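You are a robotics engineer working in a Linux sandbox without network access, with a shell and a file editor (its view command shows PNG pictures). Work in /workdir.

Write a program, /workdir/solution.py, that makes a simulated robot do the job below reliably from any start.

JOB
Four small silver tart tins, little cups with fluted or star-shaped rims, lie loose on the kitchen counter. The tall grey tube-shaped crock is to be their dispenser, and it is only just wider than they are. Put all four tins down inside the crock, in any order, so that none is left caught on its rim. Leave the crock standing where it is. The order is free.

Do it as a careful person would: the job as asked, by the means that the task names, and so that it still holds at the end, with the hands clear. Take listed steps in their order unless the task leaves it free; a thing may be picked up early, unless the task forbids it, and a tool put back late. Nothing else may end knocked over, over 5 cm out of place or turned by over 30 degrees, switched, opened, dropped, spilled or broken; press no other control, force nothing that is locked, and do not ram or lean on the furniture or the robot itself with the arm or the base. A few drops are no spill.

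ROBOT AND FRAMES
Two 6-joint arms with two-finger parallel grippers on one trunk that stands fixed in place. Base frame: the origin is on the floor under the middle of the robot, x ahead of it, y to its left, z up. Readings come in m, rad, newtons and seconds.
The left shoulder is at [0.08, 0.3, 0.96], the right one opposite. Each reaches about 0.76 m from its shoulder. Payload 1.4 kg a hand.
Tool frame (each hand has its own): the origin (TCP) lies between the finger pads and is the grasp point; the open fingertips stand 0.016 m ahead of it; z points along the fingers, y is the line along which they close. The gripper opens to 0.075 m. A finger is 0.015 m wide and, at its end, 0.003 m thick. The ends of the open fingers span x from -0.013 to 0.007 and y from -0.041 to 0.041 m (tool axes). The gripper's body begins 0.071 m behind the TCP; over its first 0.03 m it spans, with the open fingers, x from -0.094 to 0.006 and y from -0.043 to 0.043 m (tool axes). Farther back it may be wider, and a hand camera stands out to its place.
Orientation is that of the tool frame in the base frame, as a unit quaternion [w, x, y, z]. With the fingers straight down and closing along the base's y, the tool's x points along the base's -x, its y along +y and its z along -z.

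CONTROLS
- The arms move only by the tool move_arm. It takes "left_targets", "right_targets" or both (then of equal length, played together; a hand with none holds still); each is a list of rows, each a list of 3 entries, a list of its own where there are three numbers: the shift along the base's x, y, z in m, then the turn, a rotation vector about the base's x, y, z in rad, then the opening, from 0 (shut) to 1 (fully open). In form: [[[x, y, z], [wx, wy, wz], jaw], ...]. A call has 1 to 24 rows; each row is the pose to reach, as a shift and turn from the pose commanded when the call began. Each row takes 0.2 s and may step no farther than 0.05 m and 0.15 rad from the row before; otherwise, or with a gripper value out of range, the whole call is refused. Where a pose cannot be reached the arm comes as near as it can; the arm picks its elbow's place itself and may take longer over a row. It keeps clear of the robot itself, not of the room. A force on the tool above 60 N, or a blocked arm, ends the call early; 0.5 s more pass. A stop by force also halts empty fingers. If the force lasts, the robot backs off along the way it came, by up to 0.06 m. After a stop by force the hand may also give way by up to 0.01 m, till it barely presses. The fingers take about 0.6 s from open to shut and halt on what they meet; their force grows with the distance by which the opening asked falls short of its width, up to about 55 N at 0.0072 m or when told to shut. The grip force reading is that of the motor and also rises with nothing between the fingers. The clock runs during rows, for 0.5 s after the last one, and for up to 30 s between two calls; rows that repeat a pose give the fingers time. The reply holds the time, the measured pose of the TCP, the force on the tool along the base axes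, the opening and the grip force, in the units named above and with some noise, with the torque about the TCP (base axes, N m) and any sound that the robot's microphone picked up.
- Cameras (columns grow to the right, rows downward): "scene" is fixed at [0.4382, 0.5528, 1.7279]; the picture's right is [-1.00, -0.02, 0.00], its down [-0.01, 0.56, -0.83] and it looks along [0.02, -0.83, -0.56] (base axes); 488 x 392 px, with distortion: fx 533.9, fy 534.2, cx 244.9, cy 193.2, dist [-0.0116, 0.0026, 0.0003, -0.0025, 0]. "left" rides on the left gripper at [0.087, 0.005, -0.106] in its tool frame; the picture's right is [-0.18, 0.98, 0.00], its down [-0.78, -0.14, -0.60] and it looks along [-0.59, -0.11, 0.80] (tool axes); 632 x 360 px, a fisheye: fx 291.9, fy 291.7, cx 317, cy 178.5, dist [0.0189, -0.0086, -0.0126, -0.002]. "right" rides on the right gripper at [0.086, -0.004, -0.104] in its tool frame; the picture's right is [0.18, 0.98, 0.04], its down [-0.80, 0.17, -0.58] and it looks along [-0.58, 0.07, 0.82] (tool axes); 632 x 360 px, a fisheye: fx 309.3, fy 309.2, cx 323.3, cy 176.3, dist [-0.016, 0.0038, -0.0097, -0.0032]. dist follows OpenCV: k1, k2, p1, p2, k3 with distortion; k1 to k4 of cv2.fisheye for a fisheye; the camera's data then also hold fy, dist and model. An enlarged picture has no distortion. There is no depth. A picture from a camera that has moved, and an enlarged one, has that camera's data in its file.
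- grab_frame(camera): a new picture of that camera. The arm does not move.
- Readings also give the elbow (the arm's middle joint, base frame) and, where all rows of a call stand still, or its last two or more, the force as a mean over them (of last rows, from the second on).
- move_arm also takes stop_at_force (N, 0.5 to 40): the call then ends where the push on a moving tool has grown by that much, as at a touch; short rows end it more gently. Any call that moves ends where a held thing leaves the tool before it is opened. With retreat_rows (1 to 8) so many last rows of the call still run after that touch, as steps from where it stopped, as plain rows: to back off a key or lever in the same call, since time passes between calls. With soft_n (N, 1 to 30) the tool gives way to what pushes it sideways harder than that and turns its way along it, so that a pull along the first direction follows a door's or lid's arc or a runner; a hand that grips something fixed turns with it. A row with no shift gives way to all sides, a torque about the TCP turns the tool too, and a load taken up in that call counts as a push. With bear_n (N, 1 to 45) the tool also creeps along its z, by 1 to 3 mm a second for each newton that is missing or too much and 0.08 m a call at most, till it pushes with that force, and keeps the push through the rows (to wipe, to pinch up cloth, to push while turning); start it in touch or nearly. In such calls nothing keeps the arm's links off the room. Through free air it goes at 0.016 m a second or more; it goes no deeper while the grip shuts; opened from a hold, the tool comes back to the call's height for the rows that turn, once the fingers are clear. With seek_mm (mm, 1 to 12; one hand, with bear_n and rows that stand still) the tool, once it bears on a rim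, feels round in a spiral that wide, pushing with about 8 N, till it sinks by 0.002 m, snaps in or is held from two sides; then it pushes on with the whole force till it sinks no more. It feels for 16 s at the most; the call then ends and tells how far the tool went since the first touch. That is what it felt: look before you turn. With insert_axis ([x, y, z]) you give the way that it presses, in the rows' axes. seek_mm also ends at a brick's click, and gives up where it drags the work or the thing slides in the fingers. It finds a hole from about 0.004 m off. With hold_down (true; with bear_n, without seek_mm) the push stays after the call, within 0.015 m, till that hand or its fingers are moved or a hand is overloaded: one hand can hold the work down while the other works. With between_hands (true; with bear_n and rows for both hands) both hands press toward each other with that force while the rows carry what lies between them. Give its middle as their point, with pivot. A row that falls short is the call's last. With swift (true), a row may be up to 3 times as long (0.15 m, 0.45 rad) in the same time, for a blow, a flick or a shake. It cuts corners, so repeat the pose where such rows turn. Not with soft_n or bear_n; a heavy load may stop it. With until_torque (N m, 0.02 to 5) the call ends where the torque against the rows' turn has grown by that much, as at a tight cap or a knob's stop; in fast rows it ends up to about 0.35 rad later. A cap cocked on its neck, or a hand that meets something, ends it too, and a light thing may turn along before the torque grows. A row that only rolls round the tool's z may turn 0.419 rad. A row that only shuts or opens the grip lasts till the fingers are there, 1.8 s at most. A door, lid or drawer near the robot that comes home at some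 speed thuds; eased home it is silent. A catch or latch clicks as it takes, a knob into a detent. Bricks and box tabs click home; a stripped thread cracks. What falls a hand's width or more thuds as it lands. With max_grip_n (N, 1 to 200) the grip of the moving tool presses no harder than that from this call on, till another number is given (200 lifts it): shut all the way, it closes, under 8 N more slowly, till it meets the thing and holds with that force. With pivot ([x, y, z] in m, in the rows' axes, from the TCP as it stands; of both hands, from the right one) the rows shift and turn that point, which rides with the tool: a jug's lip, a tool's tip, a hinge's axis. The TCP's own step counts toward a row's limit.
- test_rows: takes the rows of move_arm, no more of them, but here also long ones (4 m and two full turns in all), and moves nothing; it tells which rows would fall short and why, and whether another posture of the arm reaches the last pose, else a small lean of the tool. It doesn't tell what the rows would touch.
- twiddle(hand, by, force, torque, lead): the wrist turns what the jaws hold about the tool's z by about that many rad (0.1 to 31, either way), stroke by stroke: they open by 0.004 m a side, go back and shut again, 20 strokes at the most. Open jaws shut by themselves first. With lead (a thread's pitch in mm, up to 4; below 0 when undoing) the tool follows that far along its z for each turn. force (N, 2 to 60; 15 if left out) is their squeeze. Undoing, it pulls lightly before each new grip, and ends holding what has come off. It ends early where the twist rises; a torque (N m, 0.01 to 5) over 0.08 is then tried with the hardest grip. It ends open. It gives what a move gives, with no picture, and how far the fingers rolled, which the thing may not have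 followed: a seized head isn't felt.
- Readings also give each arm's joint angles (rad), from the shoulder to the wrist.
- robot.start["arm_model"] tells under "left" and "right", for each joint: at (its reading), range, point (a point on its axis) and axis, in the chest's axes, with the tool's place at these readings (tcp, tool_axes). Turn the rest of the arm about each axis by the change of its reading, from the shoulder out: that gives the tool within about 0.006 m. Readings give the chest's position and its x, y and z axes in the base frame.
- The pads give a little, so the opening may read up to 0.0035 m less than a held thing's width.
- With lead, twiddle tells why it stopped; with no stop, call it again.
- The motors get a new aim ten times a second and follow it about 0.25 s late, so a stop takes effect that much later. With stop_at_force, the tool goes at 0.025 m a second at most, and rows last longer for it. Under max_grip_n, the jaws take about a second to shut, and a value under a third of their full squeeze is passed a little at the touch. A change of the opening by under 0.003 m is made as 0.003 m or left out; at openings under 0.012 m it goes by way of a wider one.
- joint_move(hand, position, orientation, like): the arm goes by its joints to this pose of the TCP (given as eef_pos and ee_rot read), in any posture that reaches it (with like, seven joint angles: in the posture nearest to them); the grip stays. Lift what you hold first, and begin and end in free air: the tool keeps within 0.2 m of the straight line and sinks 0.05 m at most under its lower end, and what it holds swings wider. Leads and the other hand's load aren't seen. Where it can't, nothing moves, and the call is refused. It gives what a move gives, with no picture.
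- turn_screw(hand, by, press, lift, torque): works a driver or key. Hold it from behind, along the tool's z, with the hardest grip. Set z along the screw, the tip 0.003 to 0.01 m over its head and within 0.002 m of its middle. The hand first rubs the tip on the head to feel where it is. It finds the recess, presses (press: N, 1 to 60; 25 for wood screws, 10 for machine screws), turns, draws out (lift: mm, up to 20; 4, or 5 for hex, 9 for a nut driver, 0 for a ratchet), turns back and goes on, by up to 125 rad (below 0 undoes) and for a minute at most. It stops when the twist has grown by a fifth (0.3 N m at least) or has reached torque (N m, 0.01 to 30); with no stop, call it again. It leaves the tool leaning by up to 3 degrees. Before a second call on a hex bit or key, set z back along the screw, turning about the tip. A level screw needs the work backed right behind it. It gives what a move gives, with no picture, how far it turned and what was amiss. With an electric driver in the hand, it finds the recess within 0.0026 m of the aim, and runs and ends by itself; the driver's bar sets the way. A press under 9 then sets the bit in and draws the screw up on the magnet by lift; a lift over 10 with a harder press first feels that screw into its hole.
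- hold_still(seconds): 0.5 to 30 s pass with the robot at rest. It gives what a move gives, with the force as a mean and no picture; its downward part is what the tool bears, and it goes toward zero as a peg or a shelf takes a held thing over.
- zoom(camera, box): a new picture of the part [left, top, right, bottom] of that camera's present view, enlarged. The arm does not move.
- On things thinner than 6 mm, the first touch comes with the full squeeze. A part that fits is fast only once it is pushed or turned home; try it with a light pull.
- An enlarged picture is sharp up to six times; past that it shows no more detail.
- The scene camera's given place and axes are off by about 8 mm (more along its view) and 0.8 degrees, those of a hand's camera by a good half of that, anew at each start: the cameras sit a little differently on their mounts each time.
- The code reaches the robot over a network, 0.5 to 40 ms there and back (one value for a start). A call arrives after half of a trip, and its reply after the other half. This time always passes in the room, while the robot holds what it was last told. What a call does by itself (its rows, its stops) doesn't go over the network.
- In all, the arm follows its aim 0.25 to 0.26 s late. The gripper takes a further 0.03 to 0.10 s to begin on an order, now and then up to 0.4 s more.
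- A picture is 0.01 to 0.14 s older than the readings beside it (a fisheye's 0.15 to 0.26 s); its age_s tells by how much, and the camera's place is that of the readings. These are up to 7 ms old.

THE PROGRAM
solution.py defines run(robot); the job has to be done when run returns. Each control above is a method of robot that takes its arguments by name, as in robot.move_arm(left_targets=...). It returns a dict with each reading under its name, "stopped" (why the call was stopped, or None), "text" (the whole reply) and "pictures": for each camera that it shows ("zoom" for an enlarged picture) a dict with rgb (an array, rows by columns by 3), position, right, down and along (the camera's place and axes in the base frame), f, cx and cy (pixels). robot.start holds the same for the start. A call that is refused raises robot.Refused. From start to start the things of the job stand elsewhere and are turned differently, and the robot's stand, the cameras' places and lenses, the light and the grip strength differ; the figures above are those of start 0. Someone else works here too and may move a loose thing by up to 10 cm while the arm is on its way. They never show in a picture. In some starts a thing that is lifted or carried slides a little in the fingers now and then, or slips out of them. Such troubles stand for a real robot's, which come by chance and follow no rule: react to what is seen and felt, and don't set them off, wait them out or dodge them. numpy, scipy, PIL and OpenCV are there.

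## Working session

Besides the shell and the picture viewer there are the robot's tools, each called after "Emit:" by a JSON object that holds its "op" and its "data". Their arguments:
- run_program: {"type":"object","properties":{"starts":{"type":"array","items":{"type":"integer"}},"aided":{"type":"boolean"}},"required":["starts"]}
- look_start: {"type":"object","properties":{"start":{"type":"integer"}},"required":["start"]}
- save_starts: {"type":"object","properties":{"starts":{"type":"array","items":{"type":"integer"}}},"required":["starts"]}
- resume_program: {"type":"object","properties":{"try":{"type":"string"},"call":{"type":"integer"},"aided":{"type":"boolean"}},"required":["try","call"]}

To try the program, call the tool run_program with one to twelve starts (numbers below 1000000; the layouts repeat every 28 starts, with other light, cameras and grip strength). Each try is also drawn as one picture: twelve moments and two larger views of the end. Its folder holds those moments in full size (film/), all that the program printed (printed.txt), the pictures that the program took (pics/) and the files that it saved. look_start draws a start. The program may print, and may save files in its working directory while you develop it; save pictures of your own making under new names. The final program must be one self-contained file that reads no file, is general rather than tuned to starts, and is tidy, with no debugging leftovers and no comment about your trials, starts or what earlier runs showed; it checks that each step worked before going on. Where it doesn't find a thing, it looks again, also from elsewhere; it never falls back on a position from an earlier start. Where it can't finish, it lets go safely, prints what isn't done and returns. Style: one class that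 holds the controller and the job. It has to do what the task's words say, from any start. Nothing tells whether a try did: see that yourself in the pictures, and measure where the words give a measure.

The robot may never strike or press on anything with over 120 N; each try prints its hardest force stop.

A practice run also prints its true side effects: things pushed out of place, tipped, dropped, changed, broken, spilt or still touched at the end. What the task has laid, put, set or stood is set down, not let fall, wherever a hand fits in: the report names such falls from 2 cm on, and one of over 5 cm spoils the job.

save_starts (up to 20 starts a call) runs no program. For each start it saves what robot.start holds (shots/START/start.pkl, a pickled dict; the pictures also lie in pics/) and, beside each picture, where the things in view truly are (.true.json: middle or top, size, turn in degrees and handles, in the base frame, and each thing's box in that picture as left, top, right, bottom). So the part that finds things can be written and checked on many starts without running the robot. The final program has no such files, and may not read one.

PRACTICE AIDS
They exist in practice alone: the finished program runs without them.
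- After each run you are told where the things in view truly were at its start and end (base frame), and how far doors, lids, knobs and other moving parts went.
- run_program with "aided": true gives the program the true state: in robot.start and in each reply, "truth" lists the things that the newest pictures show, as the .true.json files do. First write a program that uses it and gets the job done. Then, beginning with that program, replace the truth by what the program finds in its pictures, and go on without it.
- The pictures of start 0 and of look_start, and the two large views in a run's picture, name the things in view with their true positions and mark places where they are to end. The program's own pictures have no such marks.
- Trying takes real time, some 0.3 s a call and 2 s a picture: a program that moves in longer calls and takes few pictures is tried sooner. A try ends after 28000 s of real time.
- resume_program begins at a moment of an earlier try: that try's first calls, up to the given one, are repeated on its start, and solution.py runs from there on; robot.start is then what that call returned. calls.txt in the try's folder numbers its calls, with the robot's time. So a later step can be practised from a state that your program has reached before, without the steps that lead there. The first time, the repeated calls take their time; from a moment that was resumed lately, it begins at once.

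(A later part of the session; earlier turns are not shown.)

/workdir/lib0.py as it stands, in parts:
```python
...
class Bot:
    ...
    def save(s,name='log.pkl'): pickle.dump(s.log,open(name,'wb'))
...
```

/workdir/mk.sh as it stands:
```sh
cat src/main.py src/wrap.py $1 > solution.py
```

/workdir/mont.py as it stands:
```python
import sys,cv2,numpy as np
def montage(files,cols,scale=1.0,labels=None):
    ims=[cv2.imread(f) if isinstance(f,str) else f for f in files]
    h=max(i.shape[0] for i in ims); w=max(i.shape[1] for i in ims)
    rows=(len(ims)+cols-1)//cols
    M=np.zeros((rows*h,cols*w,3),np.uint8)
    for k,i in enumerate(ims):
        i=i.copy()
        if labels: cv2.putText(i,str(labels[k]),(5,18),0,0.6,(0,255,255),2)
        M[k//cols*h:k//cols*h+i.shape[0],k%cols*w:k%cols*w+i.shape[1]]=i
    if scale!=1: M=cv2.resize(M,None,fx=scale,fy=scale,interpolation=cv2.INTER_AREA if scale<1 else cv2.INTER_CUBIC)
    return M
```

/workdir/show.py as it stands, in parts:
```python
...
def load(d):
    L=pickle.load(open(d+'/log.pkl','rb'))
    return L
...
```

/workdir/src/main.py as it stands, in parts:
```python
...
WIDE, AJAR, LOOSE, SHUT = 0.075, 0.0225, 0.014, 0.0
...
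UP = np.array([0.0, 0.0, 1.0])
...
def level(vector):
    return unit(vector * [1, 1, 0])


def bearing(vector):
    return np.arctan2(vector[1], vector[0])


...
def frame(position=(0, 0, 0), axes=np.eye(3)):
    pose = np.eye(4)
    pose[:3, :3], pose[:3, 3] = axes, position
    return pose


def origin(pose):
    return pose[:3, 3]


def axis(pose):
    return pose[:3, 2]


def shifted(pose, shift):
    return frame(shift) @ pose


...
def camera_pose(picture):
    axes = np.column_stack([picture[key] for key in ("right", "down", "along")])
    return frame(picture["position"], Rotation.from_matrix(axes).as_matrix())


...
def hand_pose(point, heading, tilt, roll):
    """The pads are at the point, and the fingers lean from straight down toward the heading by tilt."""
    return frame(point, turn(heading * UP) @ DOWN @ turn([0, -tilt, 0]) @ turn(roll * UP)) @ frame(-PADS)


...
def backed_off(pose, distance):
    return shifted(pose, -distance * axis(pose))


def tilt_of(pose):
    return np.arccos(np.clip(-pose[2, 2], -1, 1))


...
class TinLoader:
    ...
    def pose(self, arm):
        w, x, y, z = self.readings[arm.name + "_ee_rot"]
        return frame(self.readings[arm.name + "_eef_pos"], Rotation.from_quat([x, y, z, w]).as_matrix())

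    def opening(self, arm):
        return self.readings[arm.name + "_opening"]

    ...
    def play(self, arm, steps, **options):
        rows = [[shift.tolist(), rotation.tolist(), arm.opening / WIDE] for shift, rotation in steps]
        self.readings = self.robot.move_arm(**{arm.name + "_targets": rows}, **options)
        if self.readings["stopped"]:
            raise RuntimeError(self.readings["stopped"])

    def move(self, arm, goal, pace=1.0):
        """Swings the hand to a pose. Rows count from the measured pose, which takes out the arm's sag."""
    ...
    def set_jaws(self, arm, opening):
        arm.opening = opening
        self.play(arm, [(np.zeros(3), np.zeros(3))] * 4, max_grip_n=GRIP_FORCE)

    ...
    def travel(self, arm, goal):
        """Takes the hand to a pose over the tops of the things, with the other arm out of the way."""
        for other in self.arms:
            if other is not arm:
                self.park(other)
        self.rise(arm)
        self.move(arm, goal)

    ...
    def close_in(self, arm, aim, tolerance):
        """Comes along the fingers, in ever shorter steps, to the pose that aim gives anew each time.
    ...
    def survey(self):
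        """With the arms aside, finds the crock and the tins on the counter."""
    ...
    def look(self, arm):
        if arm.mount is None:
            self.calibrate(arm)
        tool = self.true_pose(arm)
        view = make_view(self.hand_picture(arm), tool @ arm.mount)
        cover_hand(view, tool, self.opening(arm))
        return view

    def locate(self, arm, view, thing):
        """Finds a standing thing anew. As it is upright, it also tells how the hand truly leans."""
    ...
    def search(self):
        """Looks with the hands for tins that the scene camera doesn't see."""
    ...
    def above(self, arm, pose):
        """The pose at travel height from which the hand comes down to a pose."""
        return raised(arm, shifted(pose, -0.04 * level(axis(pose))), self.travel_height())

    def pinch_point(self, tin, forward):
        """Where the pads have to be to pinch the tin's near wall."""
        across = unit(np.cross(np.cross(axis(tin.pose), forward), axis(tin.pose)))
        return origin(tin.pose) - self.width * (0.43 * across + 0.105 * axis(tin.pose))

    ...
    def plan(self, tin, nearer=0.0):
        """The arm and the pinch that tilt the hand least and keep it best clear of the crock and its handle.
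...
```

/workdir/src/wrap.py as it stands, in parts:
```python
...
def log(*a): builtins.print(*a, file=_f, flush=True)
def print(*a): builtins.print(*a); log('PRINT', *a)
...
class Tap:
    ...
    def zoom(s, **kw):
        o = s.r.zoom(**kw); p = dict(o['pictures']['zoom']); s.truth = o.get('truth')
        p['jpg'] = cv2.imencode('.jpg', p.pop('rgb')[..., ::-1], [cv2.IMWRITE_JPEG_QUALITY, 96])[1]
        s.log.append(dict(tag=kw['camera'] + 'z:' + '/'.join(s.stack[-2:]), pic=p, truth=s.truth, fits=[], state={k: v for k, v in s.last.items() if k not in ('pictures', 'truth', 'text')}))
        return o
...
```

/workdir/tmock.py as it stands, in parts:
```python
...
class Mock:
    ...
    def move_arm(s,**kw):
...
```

```bash
cd /workdir && grep -B14 "no tin in the f" runs/013_start48/out.txt | cut -c1-200; grep -B14 "no tin in the f" runs/013_start76/out.txt | cut -c1-200; grep -A42 "PICK right" runs/013_start104/out.txt | cut -c1-200
```

```text
  t=135.0 travel/park left n=21 d=[-391, 467, 12] rot=43 at [231, 610, 1071] err [-1, 3, 4] F [2.2, 2.6, 2.9] open 0.0136 
  t=136.1 travel/park left n=3 d=[-52, -4, -3] rot=4 at [179, 606, 1069] err [0, 1, 1] F [1.9, 3.2, 3.3] open 0.0136 
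  t=140.8 pick/travel right n=21 d=[464, 240, 8] rot=132 at [640, -366, 1068] err [-4, 2, 4] F [-10.7, 0.0, -6.0] open 0.075 
  t=143.3 pick/travel right n=10 d=[76, 322, 0] rot=58 at [720, -44, 1070] err [4, 0, 1] F [-15.2, -5.6, -4.6] open 0.075 
 pic 53 LOC kind 10 q 0.70 [768, 4, 899] err [-13, -6, 12] lean [-3.5  3.9  0. ] 
  t=145.6 pick/close_in right n=7 d=[-10, -1, -154] rot=2 at [714, -45, 923] err [5, 0, 7] F [0.5, -0.3, 1.5] open 0.0225 
 pic 54 LOC kind 10 q 0.74 [775, 10, 898] err [-6, 0, 11] lean [-2.  2. -0.] 
  t=147.1 pick/close_in right n=4 d=[21, 20, -19] rot=1 at [731, -26, 900] err [-4, -2, -4] F [-7.9, -3.5, 1.6] open 0.0225 
 pic 55 LOC kind 10 q 0.75 [776, 13, 897] err [-5, 3, 10] lean [-2.4  1.9 -0. ] 
  t=148.3 pick/close_in right n=3 d=[16, 13, -4] rot=1 at [750, -14, 900] err [3, 0, 4] F [-14.2, -6.7, 1.5] open 0.0225 
 pic 56 LOC kind 10 q 0.73 [776, 10, 899] err [-5, 0, 12] lean [-1.9  1.4 -0. ] 
  t=149.4 pick/close_in right n=2 d=[0, 0, -3] rot=0 at [750, -14, 900] err [0, 0, 3] F [-8.5, -3.7, 2.3] open 0.0225 
 pic 57 LOC kind 10 q 0.73 [776, 10, 899] err [-5, 0, 12] lean [-1.8  1.4 -0. ] 
  t=151.9 pick/set_jaws right n=4 d=[0, 0, 0] rot=0 at [749, -13, 894] err [-1, 1, -6] F [-6.9, -4.1, 1.1] open 0.0 
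PRINT Trouble at 152 s: there is no tin in the fingers
 pic 51 LOC kind 0 q 0.84 [680, 129, 992] err [1, 1, -8] lean [-2.2 -1.3 -0.1] 
PICK right kind 10 [799, -9, 883] roll -90 tilt 68 heading 37 cost 2.67
  t=130.8 travel/park left n=21 d=[-389, 463, 17] rot=42 at [232, 610, 1077] err [1, 3, 10] F [1.5, 0.4, -0.9] open 0.014 
  t=131.9 travel/park left n=3 d=[-53, -4, -8] rot=4 at [179, 605, 1068] err [0, -1, -1] F [2.7, 3.2, 3.1] open 0.014 
  t=136.6 pick/travel right n=21 d=[472, 229, 10] rot=131 at [651, -380, 1068] err [0, -2, 3] F [7.0, -1.9, 4.4] open 0.0751 
  t=139.3 pick/travel right n=11 d=[83, 324, 2] rot=57 at [733, -55, 1072] err [-1, 0, 3] F [-8.7, -3.6, -2.5] open 0.0751 
 pic 53 LOC kind 10 q 0.75 [770, 2, 904] err [-11, -8, 17] lean [-3.   3.5  0. ] 
  t=142.8 pick/close_in right n=11 d=[-18, 13, -157] rot=1 at [718, -42, 921] err [3, 1, 6] F [0.8, 0.3, 2.9] open 0.0221 
 pic 54 LOC kind 10 q 0.71 [774, 9, 897] err [-7, -1, 10] lean [-3.3  2.3 -0. ] 
  t=144.0 pick/close_in right n=3 d=[11, 14, -18] rot=1 at [727, -28, 902] err [-1, 0, -2] F [-7.5, -3.2, 1.0] open 0.0221 
 pic 55 LOC kind 10 q 0.74 [774, 10, 897] err [-7, 0, 10] lean [-2.8  2.1 -0. ] 
  t=145.3 pick/close_in right n=3 d=[16, 12, -6] rot=0 at [745, -16, 899] err [2, 0, 3] F [-9.3, -4.3, 1.2] open 0.0221 
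 pic 56 LOC kind 10 q 0.70 [774, 8, 900] err [-7, -2, 13] lean [-2.5  1.6 -0. ] 
  t=147.7 pick/set_jaws right n=4 d=[0, 0, 0] rot=0 at [746, -16, 899] err [1, 0, 0] F [-4.3, -1.5, 2.2] open 0.0 
PRINT Trouble at 148 s: there is no tin in the fingers
PICK right kind 10 [804, 9, 884] roll -90 tilt 62 heading 38 cost 5.25
  t=155.4 travel/park left n=21 d=[-386, 467, 14] rot=42 at [233, 608, 1072] err [2, 2, 3] F [2.6, 1.8, 2.9] open 0.0137 
  t=156.5 travel/park left n=3 d=[-54, -3, -2] rot=4 at [180, 606, 1071] err [1, 0, 1] F [2.9, 3.0, 2.0] open 0.0137 
  t=161.2 pick/travel right n=21 d=[459, 233, 12] rot=132 at [634, -373, 1072] err [-2, 2, 7] F [-7.3, 0.5, -2.8] open 0.075 
  t=163.8 pick/travel right n=10 d=[77, 314, -2] rot=58 at [714, -61, 1075] err [3, -2, 5] F [-6.7, -2.8, -1.6] open 0.075 
 pic 64 LOC kind 10 q 0.72 [770, 0, 903] err [-11, -10, 16] lean [-3.3  3.1  0. ] 
  t=166.0 pick/close_in right n=7 d=[-7, 8, -149] rot=2 at [708, -51, 930] err [2, 1, 4] F [0.3, -1.8, 2.1] open 0.023 
 pic 65 LOC kind 10 q 0.68 [772, 6, 900] err [-9, -4, 13] lean [-1.3  2.1  0. ] 
  t=167.5 pick/close_in right n=4 d=[22, 22, -21] rot=1 at [730, -30, 905] err [-1, 0, -3] F [-8.2, -3.8, 0.7] open 0.023 
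 pic 66 LOC kind 10 q 0.69 [775, 8, 899] err [-6, -2, 12] lean [-2.   1.7  0. ] 
  t=168.7 pick/close_in right n=3 d=[16, 12, -6] rot=0 at [746, -18, 900] err [1, 0, 1] F [-16.4, -6.0, 0.6] open 0.023 
 pic 67 LOC kind 10 q 0.72 [776, 9, 899] err [-5, -1, 12] lean [-2.   1.6  0. ] 
  t=169.8 pick/close_in right n=2 d=[4, 3, -3] rot=0 at [752, -16, 903] err [2, -2, 5] F [-8.4, -4.1, 2.4] open 0.023 
 pic 68 LOC kind 10 q 0.68 [779, 9, 902] err [-2, -1, 15] lean [-1.9  1.7  0. ] 
  t=172.2 pick/set_jaws right n=4 d=[0, 0, 0] rot=0 at [751, -15, 899] err [-1, 1, -4] F [-2.0, -1.7, 1.2] open 0.0045 
  t=173.5 pick right n=4 d=[-4, -4, 44] rot=1 at [743, -19, 912] err [-3, -1, -31] F [-2.6, 0.0, -1.3] open 0.0045 
  t=174.8 pick right n=3 d=[3, 1, 31] rot=3 at [746, -17, 945] err [0, 1, 3] F [10.0, 3.8, -2.5] open 0.0045 
  t=176.5 pick right n=6 d=[-33, -25, 124] rot=2 at [716, -38, 1069] err [2, 4, 0] F [-0.3, 0.4, -1.6] open 0.0045 
  t=178.4 deliver right n=7 d=[-96, 126, 0] rot=3 at [621, 86, 1072] err [0, -2, 2] F [7.0, 5.2, 2.4] open 0.0045 
 pic 69 LOC kind 0 q 0.88 [674, 128, 1016] err [-6, 0, 16] lean [-2.9  1.2 -0. ] load q 0.72 [1, -24, 19] [ 0.18 -0.41 -0.9 ] err [-10, -6, 12]
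  t=179.8 deliver/close_in right n=3 d=[8, 8, -30] rot=0 at [627, 92, 1070] err [-1, -2, 28] F [-0.5, -1.6, 2.1] open 0.0045 
  t=180.9 deliver/close_in right n=3 d=[1, 2, -28] rot=3 at [629, 95, 1033] err [1, 0, -10] F [-3.3, -3.2, -1.1] open 0.0045 
 pic 70 LOC kind 0 q 0.85 [673, 131, 1014] err [-7, 2, 14] lean [-2.8  1.  -0. ] load q 0.78 [0, -25, 20] [ 0.17 -0.43 -0.89] err [-10, -3, 10]
  t=182.2 deliver/close_in right n=3 d=[15, 13, -2] rot=1 at [644, 106, 1033] err [0, -1, 3] F [-8.2, -6.1, -1.8] open 0.0045 
 pic 71 LOC kind 0 q 0.86 [674, 131, 1015] err [-6, 3, 15] lean [-2.7  1.1 -0. ] load q 0.71 [1, -24, 19] [ 0.18 -0.41 -0.89] err [-10, -5, 11]
  t=183.9 deliver/close_in right n=2 d=[2, 3, -4] rot=1 at [648, 110, 1024] err [1, 0, -6] F [-0.9, -0.5, 0.8] open 0.0042 
 pic 72 LOC kind 0 q 0.81 [676, 132, 1016] err [-4, 3, 16] lean [-2.7  1.2 -0. ] load q 0.79 [0, -25, 21] [ 0.17 -0.44 -0.88] err [-7, -3, 13]
  t=185.3 deliver/close_in right n=3 d=[3, 1, 7] rot=3 at [650, 112, 1022] err [-1, 1, -9] F [0.0, -0.6, -0.8] open 0.0042 
 pic 73 LOC kind 0 q 0.83 [675, 131, 1015] err [-5, 2, 15] lean [-2.6  1.  -0. ] load q 0.78 [0, -25, 21] [ 0.17 -0.44 -0.88] err [-9, -4, 13]
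  t=186.4 deliver/close_in right n=2 d=[1, -1, 7] rot=1 at [650, 111, 1035] err [-1, 0, 5] F [-2.0, -1.4, -1.5] open 0.0042 
 pic 74 LOC kind 0 q 0.85 [676, 130, 1015] err [-5, 1, 15] lean [-2.5  1.  -0. ] load q 0.78 [0, -25, 21] [ 0.17 -0.45 -0.88] err [-9, -4, 12]
  t=188.1 deliver/set_jaws right n=4 d=[0, 0, 0] rot=0 at [649, 111, 1038] err [-1, 0, 3] F [-5.6, -3.8, -1.8] open 0.0143 
  t=189.8 deliver right n=6 d=[-38, -26, 35] rot=0 at [614, 85, 1060] err [2, 1, -13] F [6.8, 5.6, 1.8] open 0.0143 
 pic 75 LOC kind 0 q 0.77 [673, 130, 1016] err [-7, 1, 16] lean [-2.8  1.2 -0. ] 
  t=197.8 survey/park right n=21 d=[-161, -619, 6] rot=112 at [454, -536, 1075] err [1, -2, 9] F [3.5, -1.3, 2.3] open 0.0143 
  t=200.7 survey/park right n=12 d=[-275, -69, -5] rot=73 at [178, -606, 1072] err [-1, 0, 3] F [1.9, -2.6, 1.6] open 0.0143 
SURVEY 93 [(0, 0.89, [700, 134, 995])] glimpses []
PRINT All four tins are down inside the crock.
PRINT time 201 cpu 52 pics 93
```

```bash
cd /workdir && grep -n "" runs/013_start48/calls.txt | awk 'NR>118 && NR<130' | cut -c1-150; grep -n "" runs/013_start76/calls.txt | awk 'NR>116 && NR<128' | cut -c1-150
```

```text
119:119 149.4 s move_arm
120:120 149.4 s zoom
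121:121 151.9 s move_arm
122:122 153.2 s move_arm
123:123 155.1 s move_arm
124:124 157.3 s move_arm
125:125 158.5 s move_arm
126:126 163.2 s move_arm
127:127 165.9 s move_arm
128:128 165.9 s zoom
129:129 166.0 s zoom
117:117 145.3 s move_arm
118:118 145.3 s zoom
119:119 147.7 s move_arm
120:120 149.2 s move_arm
121:121 151.6 s move_arm
122:122 153.7 s move_arm
123:123 158.5 s move_arm
124:124 161.2 s move_arm
125:125 161.2 s zoom
126:126 161.2 s zoom
127:127 161.3 s zoom
```

```bash
cd /workdir && cat > solution.py <<'E'
import numpy as np, cv2
def run(robot):
    ims=[]
    def snap(o):
        im=robot.zoom(camera='right',box=[250,100,390,240])['pictures']['zoom']['rgb'][...,::-1]
        im=cv2.resize(im,(400,400)); cv2.putText(im,'%.1f z%.1f'%(o['right_opening']*1000,o['right_eef_pos'][2]*1000),(5,20),0,0.7,(0,0,255),2); ims.append(im)
    snap(robot.start)
    for op in (19,15.5,12,8.5,5,0):
        o=robot.move_arm(right_targets=[[[0,0,0],[0,0,0],op/75]]*2,max_grip_n=20); snap(o)
    o=robot.move_arm(right_targets=[[[0,0,0.02],[0,0,0],0],[[0,0,0.05],[0,0,0],0]]); snap(o)
    cv2.imwrite('seq.jpg',np.vstack([np.hstack(ims[:4]),np.hstack(ims[4:])]))
E
```

```text
(no output)
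```

Emit:
{"op": "resume_program", "data": {"try": "013_start76", "call": 118}}

```text
start 76: the program ran to its end; ended at 152 s after 15 calls; force stops 0; side effects: none; picture: runs/014_start76/film.png
truly, at the start (base frame, m): tart tin middle [0.715, -0.064, 0.877], turned -50.0 degrees; utensil crock middle [0.672, 0.111, 0.934], turned -24.0 degrees; tart tin middle [0.781, 0.01, 0.877], turned -53.0 degrees; tart tin middle [0.484, 0.136, 0.877], turned 51.0 degrees; tart tin middle [0.615, -0.091, 0.877], turned 151.0 degrees; candle drawer middle [0.587, 0.08, 0.75], slid to 0.0 (shut 0.0, open 0.34); slotted wooden block middle [0.727, 0.28, 0.961], turned 27.0 degrees
truly, at the end (base frame, m): tart tin middle [0.68, 0.135, 0.912], turned -75.0 degrees; utensil crock middle [0.672, 0.111, 0.934], turned -24.0 degrees; tart tin middle [0.803, 0.004, 0.877], turned -96.0 degrees; tart tin middle [0.684, 0.133, 0.884], turned 123.0 degrees; tart tin middle [0.68, 0.135, 0.903], turned -172.0 degrees; candle drawer middle [0.587, 0.08, 0.75], slid to 0.0 (shut 0.0, open 0.34); slotted wooden block middle [0.727, 0.28, 0.961], turned 27.0 degrees; drinking water tap middle [1.064, -0.017, 0.92], turned to -0.0 degrees (shut 0.0, open 50.0); paddle board middle [1.1, 0.104, 1.007], turned 47.0 degrees; hot tap middle [1.159, -0.047, 0.915], turned to 0.0 degrees (shut 0.0, open 70.0); faucet spout middle [1.161, -0.117, 0.936], turned to 0.0 degrees (shut 0.0, open 92.0); paper towel roll middle [0.843, 0.226, 1.245], turned to 0.0 degrees (shut 0.0, open 360.0)
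truly, parts that move: candle drawer slides from 0 (shut) to 340 (open) mm: 0 at the start, 0 to 0 on the way, 0 at the end; paper towel roll turns from 0 (shut) to 360 (open) degrees: 0 at the start, 0 to 0 on the way, 0 at the end; drinking water tap turns from 0 (shut) to 50 (open) degrees: -0 at the start, -0 to -0 on the way, -0 at the end; faucet spout turns from 0 (shut) to 92 (open) degrees: 0 at the start, 0 to 0 on the way, 0 at the end; hot tap turns from 0 (shut) to 70 (open) degrees: 0 at the start, 0 to 0 on the way, 0 at the end
```

View /workdir/runs/014_start76/seq.jpg

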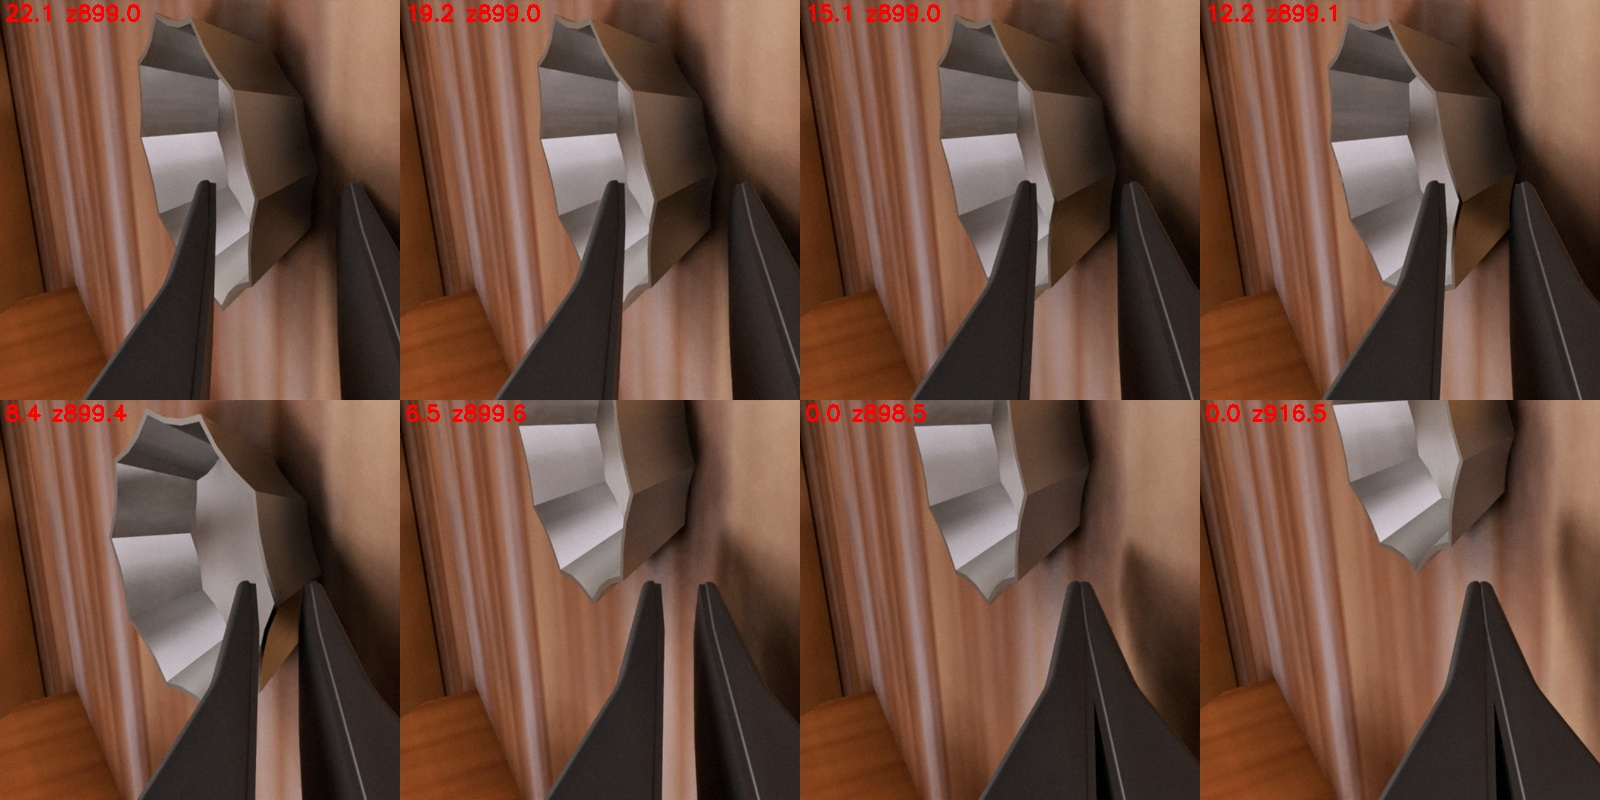

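```bash
cd /workdir && cat > x2.py <<'E'

TILT = np.radians(66)
VARS = [(d, s, f) for f in (20, 7) for s in (0.007, 0) for d in (0.008, 0.004, 0)]
def hook(job, tap):
    job.survey()
    arm = job.arms[1]
    tins = sorted(job.tins, key=lambda t: (t.kind != 10))
    tin = tins[0]; roll = np.pi / 2 if job.plan(tin).roll > 0 else -np.pi / 2; roll = -np.pi / 2
    fw = level(origin(tin.pose) - arm.base); home = None; res = []
    job.travel(arm, job.above(arm, hand_pose(job.pinch_point(tin, fw), bearing(fw), TILT, roll)))
    arm.opening = AJAR
    for d, s, f in VARS + VARS:
        def aim():
            job.locate(arm, job.look(arm), tin)
            return hand_pose(job.pinch_point(tin, fw) + d * fw, bearing(fw), TILT, roll) @ frame([0.003, 0, 0])
        try:
            job.close_in(arm, aim, 0.0025)
            if home is None: home = job.pose(arm)
            arm.opening = SHUT
            try: job.play(arm, [(-s * UP, np.zeros(3))] * 4, max_grip_n=f)
            except RuntimeError as e: log(e)
            o1 = job.opening(arm)
            if o1 > 0.0005:
                try:
                    job.set_jaws(arm, SHUT)
                    job.move(arm, shifted(job.pose(arm), (origin(home) - origin(job.pose(arm))) * [1, 1, 0] + (s + 0.004) * UP), 0.4)
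                except RuntimeError as e: log(e)
            res.append('%.0f,%.0f,%d:%.1f/%.1f' % (d * 1000, s * 1000, f, o1 * 1000, job.opening(arm) * 1000)); log('RES', res[-1])
            job.set_jaws(arm, AJAR)
            job.move(arm, shifted(backed_off(job.pose(arm), 0.04), 0.025 * UP), 0.5)
        except RuntimeError as e:
            print(e); break
    print(' '.join(res))
    job.work = lambda: None
E
sh mk.sh x2.py; python3 - <<'E'
import json,numpy as np
for s in range(28):
    t=json.load(open(f'/workdir/shots/{s}/pics/000_scene.true.json'))['things']
    T=[x for x in t if x['name']=='tart tin']; b=np.array([0.06,-0.3]); p=np.array(T[1]['centre'][:2]); u=(p-b)/np.linalg.norm(p-b)
    print(s,round(np.linalg.norm(p-b),2),[(round(float((np.array(x['centre'][:2])-p)@u),2),round(float(u[0]*(x['centre'][1]-p[1])-u[1]*(x['centre'][0]-p[0])),2)) for x in (T[0],[x for x in t if 'crock' in x['name']][0])],end=' | ')
E
```

```text
0 0.5 [(-0.08, -0.01), (-0.0, 0.15)] | 1 0.58 [(-0.11, 0.03), (-0.07, 0.17)] | 2 0.55 [(-0.02, 0.11), (0.05, 0.21)] | 3 0.54 [(-0.13, 0.04), (0.06, 0.2)] | 4 0.66 [(-0.14, 0.03), (0.03, 0.16)] | 5 0.65 [(-0.12, -0.0), (0.0, 0.12)] | 6 0.67 [(-0.1, 0.03), (0.01, 0.26)] | 7 0.49 [(-0.06, 0.13), (0.04, 0.22)] | 8 0.63 [(-0.11, 0.05), (0.01, 0.25)] | 9 0.68 [(-0.17, 0.02), (-0.04, 0.14)] | 10 0.66 [(-0.12, 0.06), (0.0, 0.23)] | 11 0.56 [(-0.07, 0.09), (0.07, 0.12)] | 12 0.64 [(-0.11, 0.03), (0.05, 0.18)] | 13 0.58 [(-0.12, -0.01), (0.06, 0.19)] | 14 0.65 [(-0.18, -0.03), (-0.04, 0.16)] | 15 0.61 [(-0.14, 0.01), (0.01, 0.21)] | 16 0.64 [(-0.09, 0.05), (0.03, 0.19)] | 17 0.64 [(-0.1, -0.02), (0.06, 0.19)] | 18 0.58 [(-0.1, 0.04), (0.04, 0.16)] | 19 0.61 [(-0.09, 0.13), (0.05, 0.19)] | 20 0.78 [(-0.09, -0.04), (-0.06, 0.14)] | 21 0.61 [(-0.09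, 0.08), (-0.02, 0.22)] | 22 0.58 [(-0.11, 0.02), (0.07, 0.13)] | 23 0.69 [(-0.19, 0.06), (-0.01, 0.2)] | 24 0.59 [(-0.08, 0.02), (0.03, 0.17)] | 25 0.54 [(-0.14, 0.07), (0.05, 0.21)] | 26 0.52 [(-0.14, -0.02), (0.03, 0.14)] | 27 0.54 [(-0.14, 0.0), (0.05, 0.16)] | 
```

Emit:
{"op": "run_program", "data": {"starts": [79,70,107,98], "aided": true}}

```text
start 79: the program ran to its end; ended at 328 s after 362 calls; force stops 0; side effects: none; picture: runs/015_start79/film.png
truly, at the start (base frame, m): tart tin middle [0.51, -0.074, 0.857], turned 25.0 degrees; utensil crock middle [0.633, 0.118, 0.914], turned -73.0 degrees; tart tin middle [0.708, -0.065, 0.857], turned 70.0 degrees; tart tin middle [0.485, 0.145, 0.857], turned 38.0 degrees; tart tin middle [0.479, 0.026, 0.857], turned -78.0 degrees; candle drawer middle [0.623, 0.083, 0.73], slid to 0.0 (shut 0.0, open 0.337); slotted wooden block middle [0.787, 0.222, 0.945], turned -8.0 degrees
truly, at the end (base frame, m): tart tin middle [0.51, -0.074, 0.857], turned 25.0 degrees; utensil crock middle [0.633, 0.118, 0.914], turned -73.0 degrees; tart tin middle [0.731, -0.066, 0.857], turned -111.0 degrees; tart tin middle [0.485, 0.145, 0.857], turned 38.0 degrees; tart tin middle [0.479, 0.026, 0.857], turned -78.0 degrees; candle drawer middle [0.623, 0.083, 0.73], slid to 0.0 (shut 0.0, open 0.337); drinking water tap middle [0.888, -0.321, 0.899], turned to -0.0 degrees (shut 0.0, open 50.0); slotted wooden block middle [0.787, 0.222, 0.945], turned -8.0 degrees; paddle board middle [0.998, -0.261, 0.985], turned 2.0 degrees; hot tap middle [0.934, -0.408, 0.894], turned to 0.0 degrees (shut 0.0, open 70.0); paper towel roll middle [0.904, 0.005, 1.222], turned to -0.0 degrees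 (shut 0.0, open 360.0); faucet spout middle [0.886, -0.458, 0.915], turned to 0.0 degrees (shut 0.0, open 92.0)
truly, parts that move: candle drawer slides from 0 (shut) to 337 (open) mm: 0 at the start, 0 to 0 on the way, 0 at the end; paper towel roll turns from 0 (shut) to 360 (open) degrees: -0 at the start, -0 to -0 on the way, -0 at the end; drinking water tap turns from 0 (shut) to 50 (open) degrees: -0 at the start, -0 to -0 on the way, -0 at the end; faucet spout turns from 0 (shut) to 92 (open) degrees: 0 at the start, 0 to 0 on the way, 0 at the end; hot tap turns from 0 (shut) to 70 (open) degrees: 0 at the start, 0 to 0 on the way, 0 at the end
8,7,20:4.8/4.9 4,7,20:4.5/4.6 0,7,20:3.4/3.4 8,0,20:1.5/1.6 4,0,20:3.6/3.6 0,0,20:4.3/4.2 8,7,7:5.7/5.0 4,7,7:4.6/4.6 0,7,7:0.0/0.0 8,0,7:2.1/1.8 4,0,7:1.4/1.3 0,0,7:2.1/1.8 8,7,20:2.2/2.2 4,7,20:1.9/1.9 0,7,20:2.2/2.0 8,0,20:1.6/1.6 4,0,20:3.6/3.6 0,0,20:4.3/4.4 8,7,7:4.5/4.8 4,7,7:4.9/4.9 0,7,7:0.0/0.0 8,0,7:2.0/1.7 4,0,7:0.0/0.0 0,0,7:5.1/4.5
time 328 cpu 25 pics 139

start 70: the program ran to its end; ended at 316 s after 350 calls; force stops 0; side effects: none; picture: runs/015_start70/film.png
truly, at the start (base frame, m): tart tin middle [0.51, -0.16, 0.887], turned -171.0 degrees; utensil crock middle [0.571, 0.061, 0.947], turned -179.0 degrees; tart tin middle [0.665, -0.07, 0.887], turned 30.0 degrees; tart tin middle [0.48, 0.191, 0.887], turned -1.0 degrees; tart tin middle [0.466, -0.052, 0.887], turned 29.0 degrees; candle drawer middle [0.59, 0.051, 0.756], slid to 0.0 (shut 0.0, open 0.346); slotted wooden block middle [0.758, 0.187, 0.968], turned 29.0 degrees
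truly, at the end (base frame, m): tart tin middle [0.51, -0.16, 0.887], turned -171.0 degrees; utensil crock middle [0.578, 0.083, 0.947], turned -162.0 degrees; tart tin middle [0.691, -0.064, 0.887], turned 46.0 degrees; tart tin middle [0.48, 0.191, 0.887], turned -1.0 degrees; tart tin middle [0.471, -0.054, 0.887], turned 38.0 degrees; candle drawer middle [0.59, 0.051, 0.756], slid to 0.0 (shut 0.0, open 0.346); slotted wooden block middle [0.758, 0.187, 0.968], turned 29.0 degrees; paddle board middle [0.995, -0.273, 1.017], turned 4.0 degrees; paper towel roll middle [0.882, -0.018, 1.261], turned to -0.0 degrees (shut 0.0, open 360.0)
truly, parts that move: candle drawer slides from 0 (shut) to 346 (open) mm: 0 at the start, 0 to 0 on the way, 0 at the end; paper towel roll turns from 0 (shut) to 360 (open) degrees: -0 at the start, -0 to -0 on the way, -0 at the end; hot tap turns from 0 (shut) to 70 (open) degrees: 0 at the start, 0 to 0 on the way, 0 at the end
8,7,20:3.9/4.0 4,7,20:1.6/1.6 0,7,20:2.5/2.5 8,0,20:0.0/0.0 4,0,20:2.0/2.0 0,0,20:1.9/1.9 8,7,7:1.6/1.9 4,7,7:2.3/2.1 0,7,7:3.1/3.2 8,0,7:1.9/1.6 4,0,7:2.1/1.6 0,0,7:2.1/1.6 8,7,20:3.2/3.3 4,7,20:0.0/0.0 0,7,20:2.2/2.3 8,0,20:0.0/0.0 4,0,20:2.0/2.0 0,0,20:0.0/0.0 8,7,7:5.4/5.0 4,7,7:5.0/5.1 0,7,7:2.6/2.6 8,0,7:0.0/0.0 4,0,7:2.3/2.0 0,0,7:1.6/1.6
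time 316 cpu 25 pics 138

start 107: the program ran to its end; ended at 309 s after 338 calls; force stops 0; side effects: none; picture: runs/015_start107/film.png
truly, at the start (base frame, m): tart tin middle [0.51, -0.074, 0.857], turned 25.0 degrees; utensil crock middle [0.633, 0.118, 0.914], turned -73.0 degrees; tart tin middle [0.708, -0.065, 0.857], turned 70.0 degrees; tart tin middle [0.485, 0.145, 0.857], turned 38.0 degrees; tart tin middle [0.479, 0.026, 0.857], turned -78.0 degrees; candle drawer middle [0.623, 0.083, 0.73], slid to 0.0 (shut 0.0, open 0.337); slotted wooden block middle [0.787, 0.222, 0.945], turned -8.0 degrees
truly, at the end (base frame, m): tart tin middle [0.51, -0.074, 0.857], turned 25.0 degrees; utensil crock middle [0.633, 0.118, 0.914], turned -73.0 degrees; tart tin middle [0.729, -0.065, 0.857], turned -54.0 degrees; tart tin middle [0.485, 0.145, 0.857], turned 38.0 degrees; tart tin middle [0.479, 0.026, 0.857], turned -78.0 degrees; candle drawer middle [0.623, 0.083, 0.73], slid to 0.0 (shut 0.0, open 0.337); drinking water tap middle [0.888, -0.321, 0.899], turned to -0.0 degrees (shut 0.0, open 50.0); slotted wooden block middle [0.787, 0.222, 0.945], turned -8.0 degrees; paddle board middle [0.998, -0.261, 0.985], turned 2.0 degrees; hot tap middle [0.934, -0.408, 0.894], turned to 0.0 degrees (shut 0.0, open 70.0); paper towel roll middle [0.904, 0.005, 1.222], turned to -0.0 degrees (shut 0.0, open 360.0); faucet spout middle [0.886, -0.458, 0.915], turned to 0.0 degrees (shut 0.0, open 92.0)
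truly, parts that move: candle drawer slides from 0 (shut) to 337 (open) mm: 0 at the start, 0 to 0 on the way, 0 at the end; paper towel roll turns from 0 (shut) to 360 (open) degrees: -0 at the start, -0 to -0 on the way, -0 at the end; drinking water tap turns from 0 (shut) to 50 (open) degrees: -0 at the start, -0 to -0 on the way, -0 at the end; faucet spout turns from 0 (shut) to 92 (open) degrees: 0 at the start, 0 to 0 on the way, 0 at the end; hot tap turns from 0 (shut) to 70 (open) degrees: 0 at the start, 0 to 0 on the way, 0 at the end
8,7,20:5.1/5.2 4,7,20:1.6/1.8 0,7,20:2.0/1.8 8,0,20:1.6/1.6 4,0,20:3.9/3.9 0,0,20:4.5/4.6 8,7,7:4.8/5.0 4,7,7:2.9/2.9 0,7,7:1.6/1.6 8,0,7:0.0/0.0 4,0,7:5.1/4.5 0,0,7:4.6/4.4 8,7,20:4.5/4.6 4,7,20:4.2/4.3 0,7,20:4.6/4.7 8,0,20:0.0/0.0 4,0,20:1.8/1.9 0,0,20:1.9/1.9 8,7,7:1.6/1.6 4,7,7:2.9/2.9 0,7,7:4.0/3.9 8,0,7:0.0/0.0 4,0,7:3.3/2.9 0,0,7:4.1/3.7
time 309 cpu 25 pics 129

start 98: the program ran to its end; ended at 307 s after 333 calls; force stops 0; side effects: none; picture: runs/015_start98/film.png
truly, at the start (base frame, m): tart tin middle [0.51, -0.16, 0.887], turned -171.0 degrees; utensil crock middle [0.571, 0.061, 0.947], turned -179.0 degrees; tart tin middle [0.665, -0.07, 0.887], turned 30.0 degrees; tart tin middle [0.48, 0.191, 0.887], turned -1.0 degrees; tart tin middle [0.466, -0.052, 0.887], turned 29.0 degrees; candle drawer middle [0.59, 0.051, 0.756], slid to 0.0 (shut 0.0, open 0.346); slotted wooden block middle [0.758, 0.187, 0.968], turned 29.0 degrees
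truly, at the end (base frame, m): tart tin middle [0.51, -0.16, 0.887], turned -171.0 degrees; utensil crock middle [0.571, 0.07, 0.947], turned -174.0 degrees; tart tin middle [0.689, -0.067, 0.887], turned -156.0 degrees; tart tin middle [0.48, 0.191, 0.887], turned -1.0 degrees; tart tin middle [0.474, -0.037, 0.887], turned 17.0 degrees; candle drawer middle [0.59, 0.051, 0.756], slid to 0.0 (shut 0.0, open 0.346); slotted wooden block middle [0.758, 0.187, 0.968], turned 29.0 degrees; paddle board middle [0.995, -0.273, 1.017], turned 4.0 degrees; paper towel roll middle [0.882, -0.018, 1.261], turned to -0.0 degrees (shut 0.0, open 360.0)
truly, parts that move: candle drawer slides from 0 (shut) to 346 (open) mm: 0 at the start, 0 to 0 on the way, 0 at the end; drinking water tap turns from 0 (shut) to 50 (open) degrees: -0 at the start, -0 to -0 on the way, -0 at the end; faucet spout turns from 0 (shut) to 92 (open) degrees: 0 at the start, 0 to 0 on the way, 0 at the end; hot tap turns from 0 (shut) to 70 (open) degrees: 0 at the start, 0 to 0 on the way, 0 at the end; paper towel roll turns from 0 (shut) to 360 (open) degrees: -0 at the start, -0 to -0 on the way, -0 at the end
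8,7,20:4.8/4.8 4,7,20:3.4/3.4 0,7,20:0.0/0.0 8,0,20:2.0/2.0 4,0,20:2.0/2.0 0,0,20:1.7/1.7 8,7,7:1.7/2.0 4,7,7:1.7/1.7 0,7,7:2.0/2.0 8,0,7:0.0/0.0 4,0,7:5.1/4.8 0,0,7:0.0/0.0 8,7,20:5.4/5.8 4,7,20:2.0/2.0 0,7,20:1.7/2.0 8,0,20:1.7/1.7 4,0,20:2.0/2.0 0,0,20:0.0/0.0 8,7,7:5.1/4.8 4,7,7:9.5/5.1 0,7,7:4.4/4.1 8,0,7:2.4/1.7 4,0,7:0.0/0.0 0,0,7:4.8/4.4
time 307 cpu 25 pics 128
```

```bash
cd /workdir && sed -i 's/^TILT = .*/TILT = np.radians(68)/; s/^VARS = .*/VARS = [(0.008, 0.007, 20), (0.008, 0.012, 20), (0.004, 0.012, 20), (0.011, 0.012, 20)] * 4/' x2.py && sed -i "s/res.append('%.0f,%.0f,%d:%.1f\/%.1f' % (d \* 1000, s \* 1000, f, o1 \* 1000, job.opening(arm) \* 1000))/res.append('%.0f' % (job.opening(arm) * 1000))/; s/print(' '.join(res))/print([''.join(res[i::4]) for i in range(4)])/" x2.py && sh mk.sh x2.py && grep -n "res" x2.py
```

```text
9:    fw = level(origin(tin.pose) - arm.base); home = None; res = []
28:            res.append('%.0f' % (job.opening(arm) * 1000)); log('RES', res[-1])
33:    print([''.join(res[i::4]) for i in range(4)])
```

Emit:
{"op": "run_program", "data": {"starts": [135,163,191], "aided": true}}

```text
start 135: the program ran to its end; ended at 390 s after 439 calls; force stops 0; side effects: none; picture: runs/016_start135/film.png
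truly, at the start (base frame, m): tart tin middle [0.51, -0.074, 0.857], turned 25.0 degrees; utensil crock middle [0.633, 0.118, 0.914], turned -73.0 degrees; tart tin middle [0.708, -0.065, 0.857], turned 70.0 degrees; tart tin middle [0.485, 0.145, 0.857], turned 38.0 degrees; tart tin middle [0.479, 0.026, 0.857], turned -78.0 degrees; candle drawer middle [0.623, 0.083, 0.73], slid to 0.0 (shut 0.0, open 0.337); slotted wooden block middle [0.787, 0.222, 0.945], turned -8.0 degrees
truly, at the end (base frame, m): tart tin middle [0.51, -0.074, 0.857], turned 25.0 degrees; utensil crock middle [0.633, 0.118, 0.914], turned -73.0 degrees; tart tin middle [0.72, -0.063, 0.857], turned -176.0 degrees; tart tin middle [0.485, 0.145, 0.857], turned 38.0 degrees; tart tin middle [0.479, 0.026, 0.857], turned -78.0 degrees; candle drawer middle [0.623, 0.083, 0.73], slid to 0.0 (shut 0.0, open 0.337); drinking water tap middle [0.888, -0.321, 0.899], turned to -0.0 degrees (shut 0.0, open 50.0); slotted wooden block middle [0.787, 0.222, 0.945], turned -8.0 degrees; paddle board middle [0.998, -0.261, 0.985], turned 2.0 degrees; hot tap middle [0.934, -0.408, 0.894], turned to 0.0 degrees (shut 0.0, open 70.0); paper towel roll middle [0.904, 0.005, 1.222], turned to -0.0 degrees (shut 0.0, open 360.0); faucet spout middle [0.886, -0.458, 0.915], turned to 0.0 degrees (shut 0.0, open 92.0)
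truly, parts that move: candle drawer slides from 0 (shut) to 337 (open) mm: 0 at the start, 0 to 0 on the way, 0 at the end; drinking water tap turns from 0 (shut) to 50 (open) degrees: -0 at the start, -0 to -0 on the way, -0 at the end; faucet spout turns from 0 (shut) to 92 (open) degrees: 0 at the start, 0 to 0 on the way, 0 at the end; hot tap turns from 0 (shut) to 70 (open) degrees: 0 at the start, 0 to 0 on the way, 0 at the end; paper towel roll turns from 0 (shut) to 360 (open) degrees: -0 at the start, -0 to -0 on the way, -0 at the end
['34224225', '03222224', '53022223', '52555242']
time 390 cpu 28 pics 161

start 163: the program ran to its end; ended at 418 s after 489 calls; force stops 0; side effects: none; picture: runs/016_start163/film.png
truly, at the start (base frame, m): tart tin middle [0.51, -0.074, 0.857], turned 25.0 degrees; utensil crock middle [0.633, 0.118, 0.914], turned -73.0 degrees; tart tin middle [0.708, -0.065, 0.857], turned 70.0 degrees; tart tin middle [0.485, 0.145, 0.857], turned 38.0 degrees; tart tin middle [0.479, 0.026, 0.857], turned -78.0 degrees; candle drawer middle [0.623, 0.083, 0.73], slid to 0.0 (shut 0.0, open 0.337); slotted wooden block middle [0.787, 0.222, 0.945], turned -8.0 degrees
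truly, at the end (base frame, m): tart tin middle [0.51, -0.074, 0.857], turned 25.0 degrees; utensil crock middle [0.633, 0.118, 0.914], turned -73.0 degrees; tart tin middle [0.725, -0.073, 0.857], turned 160.0 degrees; tart tin middle [0.485, 0.145, 0.857], turned 38.0 degrees; tart tin middle [0.479, 0.026, 0.857], turned -78.0 degrees; candle drawer middle [0.623, 0.083, 0.73], slid to 0.0 (shut 0.0, open 0.337); drinking water tap middle [0.888, -0.321, 0.899], turned to -0.0 degrees (shut 0.0, open 50.0); slotted wooden block middle [0.787, 0.222, 0.945], turned -8.0 degrees; paddle board middle [0.998, -0.261, 0.985], turned 2.0 degrees; hot tap middle [0.934, -0.408, 0.894], turned to 0.0 degrees (shut 0.0, open 70.0); paper towel roll middle [0.904, 0.005, 1.222], turned to -0.0 degrees (shut 0.0, open 360.0); faucet spout middle [0.886, -0.458, 0.915], turned to 0.0 degrees (shut 0.0, open 92.0)
truly, parts that move: candle drawer slides from 0 (shut) to 337 (open) mm: 0 at the start, 0 to 0 on the way, 0 at the end; paper towel roll turns from 0 (shut) to 360 (open) degrees: -0 at the start, -0 to -0 on the way, -0 at the end; drinking water tap turns from 0 (shut) to 50 (open) degrees: -0 at the start, -0 to -0 on the way, -0 at the end; faucet spout turns from 0 (shut) to 92 (open) degrees: 0 at the start, 0 to 0 on the way, 0 at the end; hot tap turns from 0 (shut) to 70 (open) degrees: 0 at the start, 0 to 0 on the way, 0 at the end
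['50252025', '24452304', '02552332', '42553542']
time 418 cpu 33 pics 186

start 191: the program ran to its end; ended at 419 s after 479 calls; force stops 0; side effects: none; picture: runs/016_start191/film.png
truly, at the start (base frame, m): tart tin middle [0.51, -0.074, 0.857], turned 25.0 degrees; utensil crock middle [0.633, 0.118, 0.914], turned -73.0 degrees; tart tin middle [0.708, -0.065, 0.857], turned 70.0 degrees; tart tin middle [0.485, 0.145, 0.857], turned 38.0 degrees; tart tin middle [0.479, 0.026, 0.857], turned -78.0 degrees; candle drawer middle [0.623, 0.083, 0.73], slid to 0.0 (shut 0.0, open 0.337); slotted wooden block middle [0.787, 0.222, 0.945], turned -8.0 degrees
truly, at the end (base frame, m): tart tin middle [0.51, -0.074, 0.857], turned 25.0 degrees; utensil crock middle [0.633, 0.118, 0.914], turned -73.0 degrees; tart tin middle [0.822, -0.133, 0.857], turned 34.0 degrees; tart tin middle [0.485, 0.145, 0.857], turned 38.0 degrees; tart tin middle [0.479, 0.026, 0.857], turned -78.0 degrees; drinking water tap middle [0.888, -0.321, 0.899], turned to -0.0 degrees (shut 0.0, open 50.0); paddle board middle [0.998, -0.261, 0.985], turned 2.0 degrees; hot tap middle [0.934, -0.408, 0.894], turned to 0.0 degrees (shut 0.0, open 70.0); candle drawer middle [0.623, 0.083, 0.73], slid to 0.0 (shut 0.0, open 0.337); faucet spout middle [0.886, -0.458, 0.915], turned to 0.0 degrees (shut 0.0, open 92.0); slotted wooden block middle [0.787, 0.222, 0.945], turned -8.0 degrees; paper towel roll middle [0.904, 0.005, 1.222], turned to -0.0 degrees (shut 0.0, open 360.0); bread board middle [1.006, -0.495, 0.911], turned 2.0 degrees
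truly, parts that move: candle drawer slides from 0 (shut) to 337 (open) mm: 0 at the start, 0 to 0 on the way, 0 at the end; paper towel roll turns from 0 (shut) to 360 (open) degrees: -0 at the start, -0 to -0 on the way, -0 at the end; drinking water tap turns from 0 (shut) to 50 (open) degrees: -0 at the start, -0 to -0 on the way, -0 at the end; faucet spout turns from 0 (shut) to 92 (open) degrees: 0 at the start, 0 to 0 on the way, 0 at the end; hot tap turns from 0 (shut) to 70 (open) degrees: 0 at the start, 0 to 0 on the way, 0 at the end
['24424252', '25234044', '41423442', '35442430']
time 419 cpu 30 pics 180
```

```bash
cd /workdir && cat > tphase.py <<'E'
import glob,re
from show import *
R=[]
for d in sorted(sum([glob.glob('runs/'+a) for a in sys.argv[1:]],[])):
    try: L=load(d)
    except Exception: continue
    last=None
    for l in open(d+'/out.txt'):
        m=re.match(r' pic (\d+) LOC kind (\d+)',l)
        if m: last=(int(m[1]),int(m[2])) if m[2]!='0' else None; continue
        m=re.search(r'(left|right) n=.* open ([\d.]+)',l)
        if m and last and float(m[2])<0.012:
            h=m[1]; e=L[last[0]]; st=e['state']; w,x,y,z=st[h+'_ee_rot']; T=frame(st[h+'_eef_pos'],Rotation.from_quat([x,y,z,w]).as_matrix())
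            t=min([t for t in e['truth'] if t['name']=='tart tin'],key=lambda t:norm(t['centre']-origin(T)))
            f=max([f for f in e['fits'] if f[0]],key=lambda f:f[1]); P=inv(T)@camera_pose(e['pic'])@f[2]
            yv=inv(P)[:3,1]*-np.sign(P[1,3]); ph=np.degrees(bearing(yv))%(360/last[1])
            R.append((last[1],(np.degrees(bearing(-axis(T)))-t['yaw'])%360,ph,np.degrees(tilt_of(T)),float(m[2])*1000)); last=None
R=np.array(R); np.save('v/phase.npy',R)
for k in (5,6,10):
    r=R[(R[:,0]==k)&(R[:,4]>0.5)&(R[:,4]<8)]; o=r[:,4]-r[:,4].mean()
    sc=[(round(abs((o*np.exp(1j*n*np.radians(r[:,1]))).mean())/o.std(),2),n) for n in range(1,33)]
    print(k,len(r),[(float(a),n) for a,n in sorted(sc)[::-1][:4]])
r=R[(R[:,0]==10)&(R[:,3]>60)]
for a in range(0,36,3): print(a,''.join('%.0f'%x for x in sorted(r[(r[:,2]>=a)&(r[:,2]<a+3),4])))
E
python3 tphase.py '008_*' '010_*' '012_*' '013_*' '015_*' '016_*'
```

```text
5 21 [(0.45, 18), (0.42, 8), (0.39, 19), (0.38, 30)]
6 40 [(0.45, 8), (0.28, 15), (0.26, 28), (0.26, 10)]
10 183 [(0.52, 8), (0.3, 9), (0.19, 7), (0.15, 19)]
0 002222333444
3 0002234445
6 0012222222333445556
9 0022222222444444455
12 00022222222222222334455
15 00002222222244555555
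18 00022222233334444555
21 0122222222233333444555510
24 000222222244444455
27 01244455555
30 02222244456
33 002233455
```

```bash
cd /workdir && python3 - <<'E'
import numpy as np
R=np.load('v/phase.npy'); r=R[(R[:,0]==10)&(R[:,3]>60)]
for a in range(0,45,3): print(a,''.join('%.0f'%x for x in sorted(r[(r[:,1]%45>=a)&(r[:,1]%45<a+3),4])))
r=R[R[:,3]<=60]; print(len(r),(r[:,4]<0.5).sum(), np.sort(r[:,3].round())[-15:])
E
```

```text
0 002223444
3 0002223
6 000122222222223335
9 02222222245
12 0012222222222
15 0002222222222222222234
18 000022222222222223344
21 00222223344555
24 01333344444
27 03344444
30 444444555555556
33 034455555
36 00023445556
39 234444444555555555
42 0223444510
74 0 [36. 38. 38. 38. 40. 40. 42. 42. 48. 50. 50. 50. 53. 60. 60.]
```

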